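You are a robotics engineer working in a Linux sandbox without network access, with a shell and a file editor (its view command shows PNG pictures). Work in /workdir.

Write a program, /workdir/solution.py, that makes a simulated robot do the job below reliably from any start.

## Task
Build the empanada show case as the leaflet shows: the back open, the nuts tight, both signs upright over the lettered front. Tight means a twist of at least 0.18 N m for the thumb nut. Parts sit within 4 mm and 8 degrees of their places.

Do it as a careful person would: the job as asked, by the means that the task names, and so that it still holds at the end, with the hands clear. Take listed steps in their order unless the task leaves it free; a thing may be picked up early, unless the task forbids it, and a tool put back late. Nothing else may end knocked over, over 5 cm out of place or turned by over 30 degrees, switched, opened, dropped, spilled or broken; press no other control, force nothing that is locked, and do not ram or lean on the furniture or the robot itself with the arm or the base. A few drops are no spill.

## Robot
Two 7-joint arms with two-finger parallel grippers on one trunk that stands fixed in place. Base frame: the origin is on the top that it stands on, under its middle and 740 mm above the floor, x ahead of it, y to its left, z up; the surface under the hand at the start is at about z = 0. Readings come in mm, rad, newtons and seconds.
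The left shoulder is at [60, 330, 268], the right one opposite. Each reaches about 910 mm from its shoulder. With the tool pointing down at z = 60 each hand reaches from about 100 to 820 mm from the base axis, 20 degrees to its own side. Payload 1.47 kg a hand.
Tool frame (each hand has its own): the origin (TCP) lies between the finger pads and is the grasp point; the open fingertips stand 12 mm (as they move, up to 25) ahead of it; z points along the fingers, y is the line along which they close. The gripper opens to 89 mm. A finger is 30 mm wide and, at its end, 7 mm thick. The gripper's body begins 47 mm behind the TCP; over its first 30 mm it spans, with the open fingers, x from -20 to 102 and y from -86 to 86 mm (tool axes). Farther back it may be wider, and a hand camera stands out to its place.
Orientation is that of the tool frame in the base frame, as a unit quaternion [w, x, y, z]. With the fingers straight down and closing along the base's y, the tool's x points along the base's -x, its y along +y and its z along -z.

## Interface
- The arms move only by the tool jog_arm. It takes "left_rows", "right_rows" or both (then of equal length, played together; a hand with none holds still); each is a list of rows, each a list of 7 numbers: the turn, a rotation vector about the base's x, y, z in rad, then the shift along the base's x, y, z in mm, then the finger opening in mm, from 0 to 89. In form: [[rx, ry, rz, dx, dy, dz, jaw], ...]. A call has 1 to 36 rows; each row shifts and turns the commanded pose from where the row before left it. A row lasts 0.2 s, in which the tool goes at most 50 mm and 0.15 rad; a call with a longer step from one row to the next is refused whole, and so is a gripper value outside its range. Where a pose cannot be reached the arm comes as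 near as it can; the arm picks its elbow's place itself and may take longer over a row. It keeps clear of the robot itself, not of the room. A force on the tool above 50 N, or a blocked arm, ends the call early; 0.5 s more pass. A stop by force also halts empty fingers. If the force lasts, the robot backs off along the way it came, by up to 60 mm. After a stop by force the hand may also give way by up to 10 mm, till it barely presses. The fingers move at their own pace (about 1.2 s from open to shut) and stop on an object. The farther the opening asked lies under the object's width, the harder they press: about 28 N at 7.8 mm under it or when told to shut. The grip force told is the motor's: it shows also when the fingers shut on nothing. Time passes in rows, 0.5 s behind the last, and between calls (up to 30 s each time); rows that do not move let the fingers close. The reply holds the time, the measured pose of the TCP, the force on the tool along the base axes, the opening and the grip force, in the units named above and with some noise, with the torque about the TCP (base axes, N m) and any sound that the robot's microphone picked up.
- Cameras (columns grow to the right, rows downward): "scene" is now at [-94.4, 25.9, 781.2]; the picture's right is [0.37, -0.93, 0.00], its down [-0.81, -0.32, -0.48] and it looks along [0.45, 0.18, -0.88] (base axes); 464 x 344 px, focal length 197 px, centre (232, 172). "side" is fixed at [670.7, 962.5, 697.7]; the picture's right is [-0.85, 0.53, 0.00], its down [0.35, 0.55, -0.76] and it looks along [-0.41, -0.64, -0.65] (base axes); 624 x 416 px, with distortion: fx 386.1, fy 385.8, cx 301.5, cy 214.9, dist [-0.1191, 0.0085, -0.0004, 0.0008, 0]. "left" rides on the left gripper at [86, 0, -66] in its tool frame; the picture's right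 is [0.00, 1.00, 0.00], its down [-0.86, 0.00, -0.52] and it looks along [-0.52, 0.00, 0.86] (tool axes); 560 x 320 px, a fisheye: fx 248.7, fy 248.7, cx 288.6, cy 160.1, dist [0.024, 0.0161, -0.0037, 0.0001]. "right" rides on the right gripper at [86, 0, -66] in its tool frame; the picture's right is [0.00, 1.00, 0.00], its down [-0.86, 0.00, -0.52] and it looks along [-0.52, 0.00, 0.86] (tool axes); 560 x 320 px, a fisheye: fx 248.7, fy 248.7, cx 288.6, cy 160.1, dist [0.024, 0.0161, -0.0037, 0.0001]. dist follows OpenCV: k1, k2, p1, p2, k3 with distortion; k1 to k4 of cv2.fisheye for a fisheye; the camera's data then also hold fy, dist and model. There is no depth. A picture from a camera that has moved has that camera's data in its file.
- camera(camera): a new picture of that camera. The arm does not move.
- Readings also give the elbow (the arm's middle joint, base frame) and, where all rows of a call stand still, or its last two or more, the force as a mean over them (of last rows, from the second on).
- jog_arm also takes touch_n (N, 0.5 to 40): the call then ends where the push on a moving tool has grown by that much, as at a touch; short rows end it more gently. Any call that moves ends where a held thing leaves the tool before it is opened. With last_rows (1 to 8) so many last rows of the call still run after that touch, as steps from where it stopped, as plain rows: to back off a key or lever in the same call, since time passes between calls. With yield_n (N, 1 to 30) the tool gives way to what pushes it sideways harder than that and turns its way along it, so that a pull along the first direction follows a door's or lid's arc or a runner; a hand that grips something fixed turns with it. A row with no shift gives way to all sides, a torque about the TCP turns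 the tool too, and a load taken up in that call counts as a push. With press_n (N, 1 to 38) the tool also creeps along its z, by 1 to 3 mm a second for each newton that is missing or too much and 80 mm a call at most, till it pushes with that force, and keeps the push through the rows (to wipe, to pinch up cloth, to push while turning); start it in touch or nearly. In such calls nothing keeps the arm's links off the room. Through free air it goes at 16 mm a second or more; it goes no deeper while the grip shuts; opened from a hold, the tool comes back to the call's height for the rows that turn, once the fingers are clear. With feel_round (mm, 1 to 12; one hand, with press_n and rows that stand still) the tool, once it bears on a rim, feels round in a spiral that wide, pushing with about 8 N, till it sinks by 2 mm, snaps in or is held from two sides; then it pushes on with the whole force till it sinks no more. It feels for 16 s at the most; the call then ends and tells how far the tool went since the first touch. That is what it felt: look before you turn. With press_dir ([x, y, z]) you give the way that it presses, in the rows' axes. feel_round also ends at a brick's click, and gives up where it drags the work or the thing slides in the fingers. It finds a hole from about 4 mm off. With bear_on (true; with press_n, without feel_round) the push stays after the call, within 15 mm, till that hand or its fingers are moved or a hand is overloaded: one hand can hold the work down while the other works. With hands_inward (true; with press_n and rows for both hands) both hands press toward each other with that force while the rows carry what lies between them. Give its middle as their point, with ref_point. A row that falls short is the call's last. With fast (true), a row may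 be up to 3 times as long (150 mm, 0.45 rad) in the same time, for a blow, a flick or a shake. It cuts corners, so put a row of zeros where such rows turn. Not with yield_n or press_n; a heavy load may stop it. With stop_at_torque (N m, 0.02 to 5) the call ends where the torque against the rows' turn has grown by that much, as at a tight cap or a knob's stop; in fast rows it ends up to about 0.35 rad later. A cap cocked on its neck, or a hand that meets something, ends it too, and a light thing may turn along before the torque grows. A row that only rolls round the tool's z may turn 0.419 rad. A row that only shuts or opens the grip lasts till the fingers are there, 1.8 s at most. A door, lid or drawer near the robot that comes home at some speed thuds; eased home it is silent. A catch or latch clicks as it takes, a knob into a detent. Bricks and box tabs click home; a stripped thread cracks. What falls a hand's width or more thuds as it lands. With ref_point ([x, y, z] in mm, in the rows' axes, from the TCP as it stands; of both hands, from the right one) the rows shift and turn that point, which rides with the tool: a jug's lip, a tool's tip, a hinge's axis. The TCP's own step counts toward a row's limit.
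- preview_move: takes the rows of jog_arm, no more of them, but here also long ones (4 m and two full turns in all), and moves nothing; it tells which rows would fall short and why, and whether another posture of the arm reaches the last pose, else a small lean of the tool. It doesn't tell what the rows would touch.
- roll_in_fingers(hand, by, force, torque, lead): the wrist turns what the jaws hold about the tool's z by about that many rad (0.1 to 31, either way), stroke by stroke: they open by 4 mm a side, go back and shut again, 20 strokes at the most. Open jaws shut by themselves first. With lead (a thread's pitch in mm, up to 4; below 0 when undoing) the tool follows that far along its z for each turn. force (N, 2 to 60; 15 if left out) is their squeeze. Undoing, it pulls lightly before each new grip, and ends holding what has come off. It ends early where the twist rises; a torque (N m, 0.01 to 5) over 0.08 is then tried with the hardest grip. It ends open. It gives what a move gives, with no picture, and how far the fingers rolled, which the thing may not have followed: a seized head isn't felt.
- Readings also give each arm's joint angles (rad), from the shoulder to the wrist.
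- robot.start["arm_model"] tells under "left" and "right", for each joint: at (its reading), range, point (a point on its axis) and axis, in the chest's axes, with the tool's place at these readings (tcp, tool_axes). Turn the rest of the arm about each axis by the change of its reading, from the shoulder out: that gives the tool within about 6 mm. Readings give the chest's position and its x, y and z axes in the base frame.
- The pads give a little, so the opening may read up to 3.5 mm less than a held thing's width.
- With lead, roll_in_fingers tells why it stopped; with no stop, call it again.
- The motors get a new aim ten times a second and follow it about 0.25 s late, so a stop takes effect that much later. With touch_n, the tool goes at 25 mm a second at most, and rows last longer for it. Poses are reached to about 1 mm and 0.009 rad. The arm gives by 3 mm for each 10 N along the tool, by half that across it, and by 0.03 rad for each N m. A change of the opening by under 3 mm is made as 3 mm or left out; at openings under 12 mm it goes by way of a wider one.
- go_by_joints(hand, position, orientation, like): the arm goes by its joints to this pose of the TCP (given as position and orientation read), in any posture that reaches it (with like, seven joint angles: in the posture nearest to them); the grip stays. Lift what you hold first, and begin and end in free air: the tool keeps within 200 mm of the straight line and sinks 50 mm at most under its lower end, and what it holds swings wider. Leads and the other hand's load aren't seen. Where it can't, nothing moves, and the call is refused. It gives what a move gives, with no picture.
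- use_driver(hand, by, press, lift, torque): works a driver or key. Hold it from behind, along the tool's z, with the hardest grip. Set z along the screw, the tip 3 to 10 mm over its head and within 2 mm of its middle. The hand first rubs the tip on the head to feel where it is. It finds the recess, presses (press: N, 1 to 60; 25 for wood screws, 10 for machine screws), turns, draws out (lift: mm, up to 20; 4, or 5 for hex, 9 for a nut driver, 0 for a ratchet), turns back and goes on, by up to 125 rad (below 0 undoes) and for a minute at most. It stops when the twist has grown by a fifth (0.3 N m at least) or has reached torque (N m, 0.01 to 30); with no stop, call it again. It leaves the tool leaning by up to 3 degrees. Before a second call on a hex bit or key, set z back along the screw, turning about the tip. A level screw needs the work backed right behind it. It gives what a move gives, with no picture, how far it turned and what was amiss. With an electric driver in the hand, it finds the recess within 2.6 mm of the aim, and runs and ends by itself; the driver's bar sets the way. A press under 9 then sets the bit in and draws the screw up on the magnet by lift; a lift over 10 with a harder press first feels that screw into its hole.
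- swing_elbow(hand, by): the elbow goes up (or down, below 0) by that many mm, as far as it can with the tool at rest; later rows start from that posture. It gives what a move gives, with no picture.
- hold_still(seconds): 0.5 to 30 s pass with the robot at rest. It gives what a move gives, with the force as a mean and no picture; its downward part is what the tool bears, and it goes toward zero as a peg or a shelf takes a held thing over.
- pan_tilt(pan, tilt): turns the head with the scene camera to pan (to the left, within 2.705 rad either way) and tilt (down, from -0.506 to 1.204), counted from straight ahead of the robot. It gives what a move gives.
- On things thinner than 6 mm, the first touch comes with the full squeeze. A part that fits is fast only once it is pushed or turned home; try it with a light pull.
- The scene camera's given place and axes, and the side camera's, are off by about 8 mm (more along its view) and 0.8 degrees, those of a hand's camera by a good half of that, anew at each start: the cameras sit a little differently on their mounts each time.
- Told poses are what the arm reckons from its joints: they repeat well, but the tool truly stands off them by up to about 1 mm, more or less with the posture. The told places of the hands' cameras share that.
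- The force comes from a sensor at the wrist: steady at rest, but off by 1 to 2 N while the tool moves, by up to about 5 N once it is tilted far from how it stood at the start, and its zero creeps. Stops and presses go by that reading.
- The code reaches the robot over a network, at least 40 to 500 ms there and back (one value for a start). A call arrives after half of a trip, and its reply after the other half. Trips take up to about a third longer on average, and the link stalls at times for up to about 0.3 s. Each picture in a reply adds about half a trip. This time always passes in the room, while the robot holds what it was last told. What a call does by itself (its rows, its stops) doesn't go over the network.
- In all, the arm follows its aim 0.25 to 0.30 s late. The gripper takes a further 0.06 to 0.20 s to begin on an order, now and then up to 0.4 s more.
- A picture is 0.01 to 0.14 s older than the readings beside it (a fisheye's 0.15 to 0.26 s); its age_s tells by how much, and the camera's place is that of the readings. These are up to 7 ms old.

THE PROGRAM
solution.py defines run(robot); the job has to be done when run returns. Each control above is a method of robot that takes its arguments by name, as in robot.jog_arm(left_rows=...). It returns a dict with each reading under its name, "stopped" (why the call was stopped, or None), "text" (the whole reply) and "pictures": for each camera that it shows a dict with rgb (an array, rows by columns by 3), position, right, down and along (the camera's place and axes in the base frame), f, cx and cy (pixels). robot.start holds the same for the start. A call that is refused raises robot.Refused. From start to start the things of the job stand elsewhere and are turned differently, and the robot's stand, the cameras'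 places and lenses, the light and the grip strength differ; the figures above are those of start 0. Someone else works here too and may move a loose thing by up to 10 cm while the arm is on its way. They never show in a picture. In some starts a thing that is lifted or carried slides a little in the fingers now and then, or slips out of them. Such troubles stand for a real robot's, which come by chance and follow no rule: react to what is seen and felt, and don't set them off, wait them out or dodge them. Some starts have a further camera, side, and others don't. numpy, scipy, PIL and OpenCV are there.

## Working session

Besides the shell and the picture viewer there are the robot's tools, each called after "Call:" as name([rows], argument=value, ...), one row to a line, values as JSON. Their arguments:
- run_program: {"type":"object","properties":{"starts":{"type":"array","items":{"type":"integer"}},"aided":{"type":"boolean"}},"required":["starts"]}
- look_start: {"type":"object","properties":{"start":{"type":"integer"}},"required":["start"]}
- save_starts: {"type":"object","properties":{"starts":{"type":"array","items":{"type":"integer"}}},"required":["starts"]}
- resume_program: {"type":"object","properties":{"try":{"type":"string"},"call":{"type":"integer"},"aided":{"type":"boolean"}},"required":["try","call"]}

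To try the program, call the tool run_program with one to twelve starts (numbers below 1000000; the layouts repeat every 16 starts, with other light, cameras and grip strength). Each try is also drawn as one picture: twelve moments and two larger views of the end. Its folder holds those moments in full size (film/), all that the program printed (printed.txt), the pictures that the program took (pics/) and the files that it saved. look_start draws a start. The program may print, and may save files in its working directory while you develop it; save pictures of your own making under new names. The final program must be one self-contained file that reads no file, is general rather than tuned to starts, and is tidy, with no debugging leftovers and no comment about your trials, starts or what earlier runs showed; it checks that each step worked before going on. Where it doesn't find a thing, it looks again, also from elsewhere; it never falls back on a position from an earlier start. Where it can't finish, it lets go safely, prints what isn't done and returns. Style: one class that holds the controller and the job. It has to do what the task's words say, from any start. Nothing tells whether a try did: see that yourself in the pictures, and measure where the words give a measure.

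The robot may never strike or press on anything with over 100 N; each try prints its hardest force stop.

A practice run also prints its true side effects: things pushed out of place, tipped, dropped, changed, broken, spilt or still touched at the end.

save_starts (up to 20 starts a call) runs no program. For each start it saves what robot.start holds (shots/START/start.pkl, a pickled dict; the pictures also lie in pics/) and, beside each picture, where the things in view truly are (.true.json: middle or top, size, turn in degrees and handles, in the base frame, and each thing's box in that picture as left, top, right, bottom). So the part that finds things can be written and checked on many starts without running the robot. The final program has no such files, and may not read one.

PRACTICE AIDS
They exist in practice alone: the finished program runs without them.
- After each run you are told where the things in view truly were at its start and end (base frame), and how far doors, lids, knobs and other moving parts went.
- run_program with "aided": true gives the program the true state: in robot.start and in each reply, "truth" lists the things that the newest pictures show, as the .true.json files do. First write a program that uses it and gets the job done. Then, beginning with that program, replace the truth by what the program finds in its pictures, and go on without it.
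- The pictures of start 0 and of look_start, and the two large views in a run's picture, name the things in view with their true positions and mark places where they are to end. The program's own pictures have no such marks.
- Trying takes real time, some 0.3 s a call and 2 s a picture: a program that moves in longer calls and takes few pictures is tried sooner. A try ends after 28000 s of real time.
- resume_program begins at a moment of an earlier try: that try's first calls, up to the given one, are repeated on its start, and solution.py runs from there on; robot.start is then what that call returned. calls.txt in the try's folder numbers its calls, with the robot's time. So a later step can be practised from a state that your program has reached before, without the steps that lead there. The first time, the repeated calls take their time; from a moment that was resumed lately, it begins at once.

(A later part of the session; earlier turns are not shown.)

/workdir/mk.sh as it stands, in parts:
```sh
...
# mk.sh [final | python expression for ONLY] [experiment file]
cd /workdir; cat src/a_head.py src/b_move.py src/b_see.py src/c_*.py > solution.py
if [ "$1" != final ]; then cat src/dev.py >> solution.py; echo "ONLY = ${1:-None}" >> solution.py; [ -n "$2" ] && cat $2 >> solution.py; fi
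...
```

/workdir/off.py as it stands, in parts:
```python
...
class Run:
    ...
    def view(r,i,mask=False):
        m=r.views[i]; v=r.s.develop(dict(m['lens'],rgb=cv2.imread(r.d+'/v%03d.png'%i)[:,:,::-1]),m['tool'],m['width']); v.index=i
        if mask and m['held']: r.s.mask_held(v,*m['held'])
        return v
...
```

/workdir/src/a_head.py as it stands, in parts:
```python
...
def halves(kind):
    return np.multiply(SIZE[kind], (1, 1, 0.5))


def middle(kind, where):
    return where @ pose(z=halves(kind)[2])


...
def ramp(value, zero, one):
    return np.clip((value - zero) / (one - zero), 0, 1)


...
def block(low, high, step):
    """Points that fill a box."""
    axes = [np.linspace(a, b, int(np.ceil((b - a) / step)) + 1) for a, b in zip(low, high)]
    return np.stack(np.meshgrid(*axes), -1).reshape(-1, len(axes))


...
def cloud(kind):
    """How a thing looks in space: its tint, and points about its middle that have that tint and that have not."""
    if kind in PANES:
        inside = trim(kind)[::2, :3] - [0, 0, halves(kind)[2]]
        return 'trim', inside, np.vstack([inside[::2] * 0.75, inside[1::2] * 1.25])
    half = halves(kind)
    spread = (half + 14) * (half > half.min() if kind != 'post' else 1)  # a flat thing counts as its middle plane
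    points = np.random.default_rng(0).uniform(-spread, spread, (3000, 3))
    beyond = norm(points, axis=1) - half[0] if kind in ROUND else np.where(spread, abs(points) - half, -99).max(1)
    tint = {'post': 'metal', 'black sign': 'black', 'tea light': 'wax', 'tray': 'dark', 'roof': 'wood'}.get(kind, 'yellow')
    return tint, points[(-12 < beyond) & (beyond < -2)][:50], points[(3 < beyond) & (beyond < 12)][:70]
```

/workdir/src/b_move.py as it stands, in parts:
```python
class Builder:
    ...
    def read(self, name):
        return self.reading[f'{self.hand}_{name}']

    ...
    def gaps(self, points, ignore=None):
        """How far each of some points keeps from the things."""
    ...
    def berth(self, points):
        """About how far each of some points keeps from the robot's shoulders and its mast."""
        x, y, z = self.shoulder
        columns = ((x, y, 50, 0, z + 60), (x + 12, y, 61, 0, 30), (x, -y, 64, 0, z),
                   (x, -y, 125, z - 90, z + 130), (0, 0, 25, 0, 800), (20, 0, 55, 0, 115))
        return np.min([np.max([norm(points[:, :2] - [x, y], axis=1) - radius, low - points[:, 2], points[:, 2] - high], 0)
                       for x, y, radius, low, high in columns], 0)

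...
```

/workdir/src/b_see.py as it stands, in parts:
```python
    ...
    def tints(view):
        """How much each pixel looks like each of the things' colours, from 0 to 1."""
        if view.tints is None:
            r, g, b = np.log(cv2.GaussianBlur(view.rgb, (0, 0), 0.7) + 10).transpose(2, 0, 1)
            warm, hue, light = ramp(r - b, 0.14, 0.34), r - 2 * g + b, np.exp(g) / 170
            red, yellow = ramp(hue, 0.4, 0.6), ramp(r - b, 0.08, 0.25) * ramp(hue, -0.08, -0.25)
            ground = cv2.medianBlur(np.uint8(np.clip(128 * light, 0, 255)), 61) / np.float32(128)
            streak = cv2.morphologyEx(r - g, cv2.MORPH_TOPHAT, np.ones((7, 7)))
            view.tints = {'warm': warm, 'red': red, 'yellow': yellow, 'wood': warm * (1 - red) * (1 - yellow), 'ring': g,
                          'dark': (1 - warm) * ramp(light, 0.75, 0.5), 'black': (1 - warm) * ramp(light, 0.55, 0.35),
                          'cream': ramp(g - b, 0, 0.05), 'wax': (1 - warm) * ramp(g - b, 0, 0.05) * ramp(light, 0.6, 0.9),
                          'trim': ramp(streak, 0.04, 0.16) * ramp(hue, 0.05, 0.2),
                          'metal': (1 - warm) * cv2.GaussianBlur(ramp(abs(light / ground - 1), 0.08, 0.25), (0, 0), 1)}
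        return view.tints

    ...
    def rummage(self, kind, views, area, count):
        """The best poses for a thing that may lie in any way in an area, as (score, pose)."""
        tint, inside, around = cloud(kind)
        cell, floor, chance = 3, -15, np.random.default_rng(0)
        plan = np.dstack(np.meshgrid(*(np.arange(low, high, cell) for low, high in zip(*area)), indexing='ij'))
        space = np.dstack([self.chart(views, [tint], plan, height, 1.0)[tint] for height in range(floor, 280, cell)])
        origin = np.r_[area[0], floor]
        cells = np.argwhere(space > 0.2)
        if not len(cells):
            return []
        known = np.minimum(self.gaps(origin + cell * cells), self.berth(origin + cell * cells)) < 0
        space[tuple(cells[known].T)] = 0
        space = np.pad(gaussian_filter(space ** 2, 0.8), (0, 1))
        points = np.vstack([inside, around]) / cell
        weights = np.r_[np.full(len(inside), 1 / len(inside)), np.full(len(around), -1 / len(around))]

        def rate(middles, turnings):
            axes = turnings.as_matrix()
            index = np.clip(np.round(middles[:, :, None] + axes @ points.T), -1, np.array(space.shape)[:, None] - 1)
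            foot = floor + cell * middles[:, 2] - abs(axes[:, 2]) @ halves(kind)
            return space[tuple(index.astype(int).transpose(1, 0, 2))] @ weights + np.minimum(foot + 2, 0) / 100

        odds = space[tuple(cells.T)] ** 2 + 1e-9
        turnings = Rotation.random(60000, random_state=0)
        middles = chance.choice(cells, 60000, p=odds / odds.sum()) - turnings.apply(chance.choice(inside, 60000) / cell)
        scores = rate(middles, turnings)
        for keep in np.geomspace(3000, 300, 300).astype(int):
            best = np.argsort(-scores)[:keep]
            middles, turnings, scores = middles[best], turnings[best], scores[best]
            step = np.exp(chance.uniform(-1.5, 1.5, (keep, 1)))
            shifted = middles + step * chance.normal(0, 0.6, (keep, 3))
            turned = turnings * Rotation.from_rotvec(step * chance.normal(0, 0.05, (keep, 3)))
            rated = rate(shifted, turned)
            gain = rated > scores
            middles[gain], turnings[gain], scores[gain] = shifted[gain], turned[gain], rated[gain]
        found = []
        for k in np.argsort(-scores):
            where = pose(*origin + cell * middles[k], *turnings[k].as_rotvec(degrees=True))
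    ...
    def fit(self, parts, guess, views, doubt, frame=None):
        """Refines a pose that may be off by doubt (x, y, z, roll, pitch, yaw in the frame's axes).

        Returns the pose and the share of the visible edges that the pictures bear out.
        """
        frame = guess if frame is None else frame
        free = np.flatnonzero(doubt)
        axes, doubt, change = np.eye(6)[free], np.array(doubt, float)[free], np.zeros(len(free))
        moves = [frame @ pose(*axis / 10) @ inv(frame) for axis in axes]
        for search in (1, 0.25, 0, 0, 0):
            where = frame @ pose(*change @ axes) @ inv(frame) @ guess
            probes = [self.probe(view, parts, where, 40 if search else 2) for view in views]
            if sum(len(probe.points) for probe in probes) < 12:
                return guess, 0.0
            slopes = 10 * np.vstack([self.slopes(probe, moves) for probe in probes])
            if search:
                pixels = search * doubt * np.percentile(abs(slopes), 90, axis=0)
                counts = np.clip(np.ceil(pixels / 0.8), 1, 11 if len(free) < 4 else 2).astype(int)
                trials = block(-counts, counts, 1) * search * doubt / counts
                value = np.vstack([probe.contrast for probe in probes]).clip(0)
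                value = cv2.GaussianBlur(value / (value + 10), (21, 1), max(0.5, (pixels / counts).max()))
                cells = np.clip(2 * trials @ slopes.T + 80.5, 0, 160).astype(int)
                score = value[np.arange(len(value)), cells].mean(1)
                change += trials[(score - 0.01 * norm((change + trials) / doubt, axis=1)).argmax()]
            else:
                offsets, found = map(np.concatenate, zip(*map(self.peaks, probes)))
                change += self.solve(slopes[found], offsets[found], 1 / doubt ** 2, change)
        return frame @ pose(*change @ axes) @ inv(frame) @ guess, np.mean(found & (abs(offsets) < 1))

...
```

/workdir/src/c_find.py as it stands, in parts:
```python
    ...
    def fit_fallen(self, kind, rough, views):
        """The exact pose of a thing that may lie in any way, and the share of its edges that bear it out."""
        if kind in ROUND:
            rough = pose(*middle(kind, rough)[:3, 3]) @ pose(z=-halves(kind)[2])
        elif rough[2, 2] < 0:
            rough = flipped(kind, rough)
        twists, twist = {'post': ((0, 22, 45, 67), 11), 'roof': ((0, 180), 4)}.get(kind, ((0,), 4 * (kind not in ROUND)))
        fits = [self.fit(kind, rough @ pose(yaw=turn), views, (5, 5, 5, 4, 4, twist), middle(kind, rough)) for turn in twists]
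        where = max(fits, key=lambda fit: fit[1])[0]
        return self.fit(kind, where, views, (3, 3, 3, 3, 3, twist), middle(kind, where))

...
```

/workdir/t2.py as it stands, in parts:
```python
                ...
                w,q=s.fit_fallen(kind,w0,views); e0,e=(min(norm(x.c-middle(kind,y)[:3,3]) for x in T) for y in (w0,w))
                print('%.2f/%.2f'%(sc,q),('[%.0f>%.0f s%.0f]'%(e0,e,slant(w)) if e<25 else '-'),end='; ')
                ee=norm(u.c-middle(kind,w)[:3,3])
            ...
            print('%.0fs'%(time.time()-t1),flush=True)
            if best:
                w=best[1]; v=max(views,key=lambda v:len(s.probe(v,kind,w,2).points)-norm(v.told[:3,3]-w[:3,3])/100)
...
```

View /workdir/v/e.png

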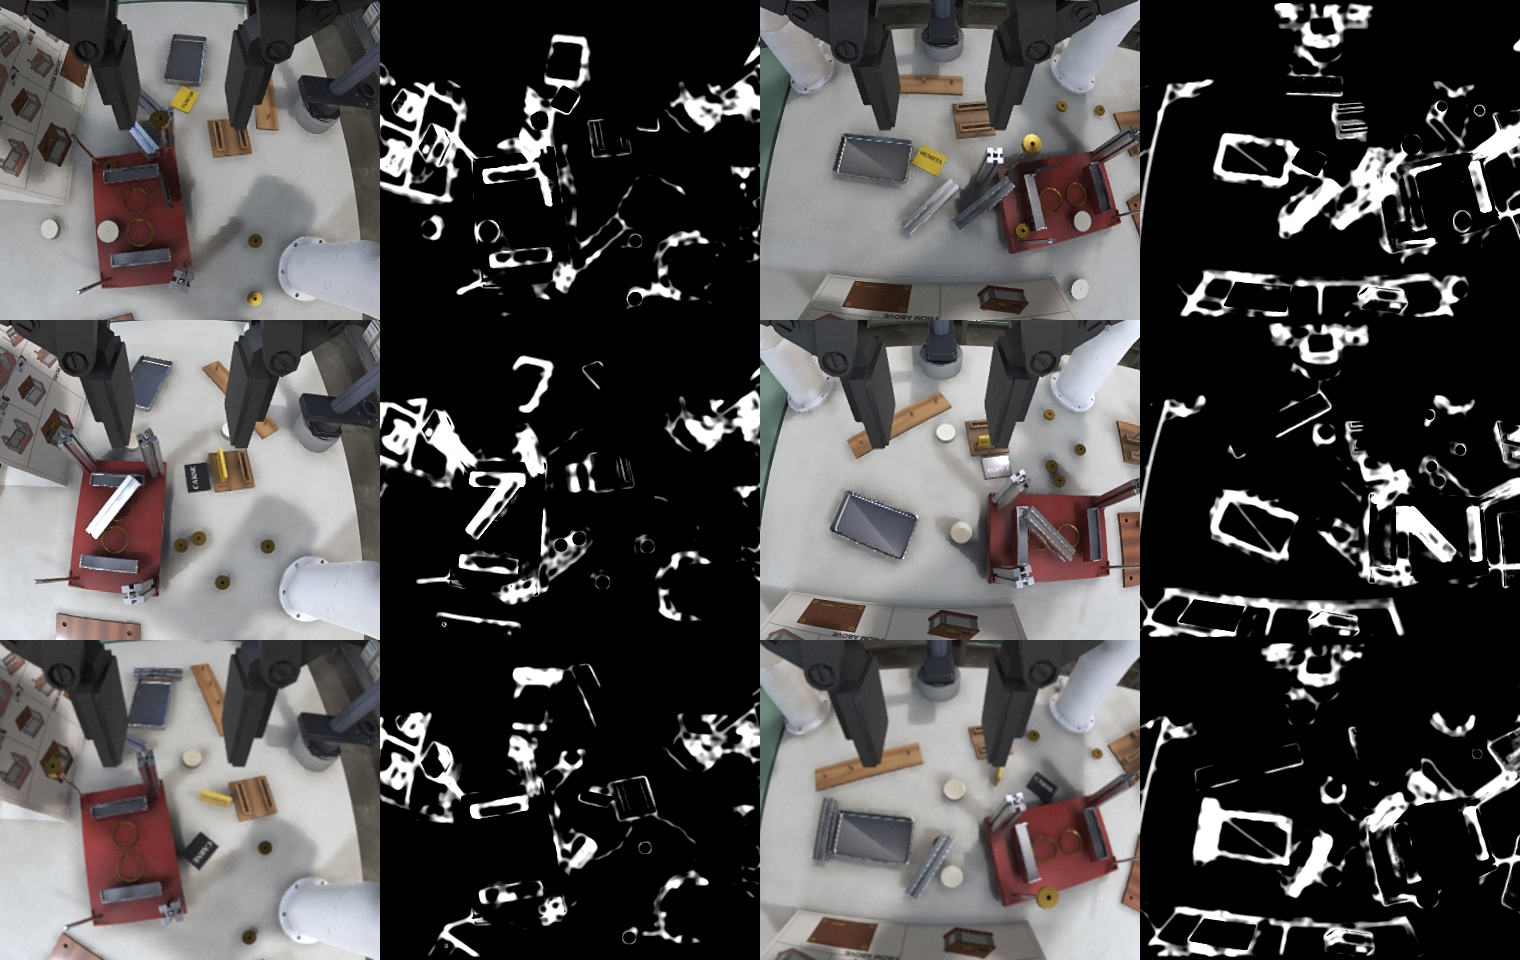

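```bash
cd /workdir && python3 - <<'E'
s=open('src/b_see.py').read()
s=s.replace("""            ground = cv2.medianBlur(np.uint8(np.clip(128 * light, 0, 255)), 61) / np.float32(128)
""","""            lines = cv2.Canny(np.uint8(np.clip(70 * g - 150, 0, 255)), 12, 20, L2gradient=True) * view.free / np.float32(255)
""").replace("""'metal': (1 - warm) * cv2.GaussianBlur(ramp(abs(light / ground - 1), 0.08, 0.25), (0, 0), 1)}""","""'ribbed': ramp(cv2.GaussianBlur(lines, (0, 0), 3), 0.15, 0.25) * ramp(r - b, 0.5, 0.3)}""")
a=s.index("        cells = np.argwhere(space > 0.2)"); b=s.index("        turnings = Rotation.random(")
s=s[:a]+'''        space = np.pad(gaussian_filter(space ** 2, 0.8), (0, 1))
        cells = np.argwhere(space > 0.03)
        if not len(cells):
            return []
        known = np.minimum(self.gaps(origin + cell * cells), self.berth(origin + cell * cells)) < 0
        spaces = np.array([space, space])  # for the points inside and around
        spaces[0][tuple(cells[known].T)] = -0.1
        points, layer = np.vstack([inside, around]) / cell, np.repeat([0, 1], [len(inside), len(around)])
        weights = np.array([1 / len(inside), -1 / len(around)])[layer]

        def rate(middles, turnings):
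            axes = turnings.as_matrix()
            index = np.clip(np.round(middles[:, :, None] + axes @ points.T), -1, np.array(space.shape)[:, None] - 1)
            foot = floor + cell * middles[:, 2] - abs(axes[:, 2]) @ halves(kind)
            return spaces[(layer, *index.astype(int).transpose(1, 0, 2))] @ weights + np.minimum(foot + 2, 0) / 100

        odds = space[tuple(cells.T)] ** 2 * ~known + 1e-9
'''+s[b:]
s=s.replace("""                counts = np.clip(np.ceil(pixels / 0.8), 1, 11 if len(free) < 4 else 2).astype(int)
                trials = block(-counts, counts, 1) * search * doubt / counts
""","""                counts = np.clip(np.ceil(pixels / 0.8), 1, 11 if len(free) < 4 else 3).astype(int)
                trials = block(-counts, counts, 1) * search * doubt / counts
                trials = trials[::len(trials) // 25000 * 2 + 1]
""")
open('src/b_see.py','w').write(s)
s=open('src/a_head.py').read()
s=s.replace("'post': 'metal'","'post': 'ribbed'")
open('src/a_head.py','w').write(s)
s=open('src/c_find.py').read()
s=s.replace("""        return self.fit(kind, where, views, (3, 3, 3, 3, 3, twist), middle(kind, where))""","""        return self.fit(kind, where, views, (3, 3, 14 if kind == 'post' else 3, 2, 2, twist), middle(kind, where))""")
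open('src/c_find.py','w').write(s)
E
sed -i 's/\[::len(trials) \/\/ 25000 \* 2 + 1\]/[np.random.default_rng(0).permutation(len(trials))[:15000]]/' src/b_see.py
sed -i "s/print('%.2f\/%.2f'%(sc,q),/print('%.2f\/%.2f'%(sc,q),'*' if norm(u.c-middle(kind,w)[:3,3])<25 else '',/; s/            if best:/            s.loose.append(Thing(kind,best[1])) if best and best[0][0] else 0\n            if best:/" t2.py
time python3 t2.py 'post' posts b
```

```text
48 posts post [130 -34  69] tilt 4 16s: 0.23/0.59  -; 0.22/0.60 * [11>10 s4]; 0.22/0.62 * [23>11 s3]; 0.22/0.59  -; 0.21/0.58  [19>16 s32]; 9s
48 posts post [139 -75  73] tilt 22 17s: 0.21/0.55 * [18>16 s30]; 0.20/0.47  -; 0.20/0.60  -; 0.20/0.43  -; 0.20/0.56  [21>17 s6]; 10s
36 posts post [309 301  87] tilt 0 17s: 0.37/0.68 * [28>5 s0]; 0.36/0.50 * [45>23 s2]; 0.36/0.80 * [12>1 s1]; 14s
36 posts post [415 -15  20] tilt 98 18s: 0.40/0.62 * [14>10 s68]; 0.38/0.68 * [13>3 s87]; 0.36/0.61 * [9>5 s89]; 9s
36 posts post [346 101  87] tilt 0 21s: 0.36/0.50  [20>15 s82]; 0.33/0.44  [32>24 s89]; 7s
36 posts post [ 352 -216   12] tilt 90 16s: 0.30/0.57  -; 0.28/0.40  -; 0.27/0.51  -; 0.27/0.35  -; 0.26/0.88 * [13>2 s90]; 11s
38 posts post [299 316  94] tilt 1 17s: 0.45/0.88 * [3>2 s1]; 0.42/0.89 * [19>2 s1]; 0.41/0.89 * [16>2 s1]; 0.40/0.56  -; 15s
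38 posts post [326  76  60] tilt 0 18s: 0.41/0.87  [10>3 s90]; 0.36/0.76  [18>4 s88]; 0.34/0.67  [8>5 s83]; 0.33/0.46  -; 0.33/0.64  [24>22 s64]; 13s
38 posts post [385 -22  12] tilt 90 18s: 0.41/0.76 * [9>4 s89]; 0.39/0.66  [11>7 s82]; 0.35/0.82  [19>2 s74]; 10s
38 posts post [384  72  29] tilt 75 20s: 0.35/0.67 * [9>6 s82]; 0.34/0.59  [22>21 s90]; 0.33/0.47  -; 0.32/0.78 * [19>2 s74]; 0.32/0.63 * [23>14 s59]; 15s
56 posts post [357 308  94] tilt 1 20s: 0.45/0.87  [10>1 s1]; 0.43/0.88  [13>0 s1]; 0.42/0.84  [28>1 s1]; 0.39/0.79  [10>1 s76]; 0.39/0.88  [26>0 s1]; 20s
56 posts post [413 179  56] tilt 76 21s: 0.39/0.82 * [13>1 s75]; 0.38/0.60  [10>2 s7]; 0.37/0.86  [15>1 s1]; 0.36/0.81 * [22>2 s76]; 0.34/0.79 * [12>1 s76]; 20s
56 posts post [470  99  94] tilt 0 25s: 0.41/0.87  [8>1 s1]; 0.40/0.87  [12>1 s1]; 0.37/0.56  [28>11 s5]; 0.37/0.56  [26>20 s13]; 18s
56 posts post [347 104  94] tilt 0 20s: 0.38/0.57 * [12>14 s13]; 0.37/0.86 * [17>1 s1]; 0.35/0.87 * [9>0 s1]; 0.34/0.56 * [28>11 s4]; 0.32/0.55 * [27>20 s15]; 34s
58 posts post [279 -85  12] tilt 90 18s: 0.42/0.89 * [9>1 s89]; 0.38/0.89 * [25>1 s90]; 13s
real	8m26.140s
user	5m41.195s
sys	2m43.170s
```

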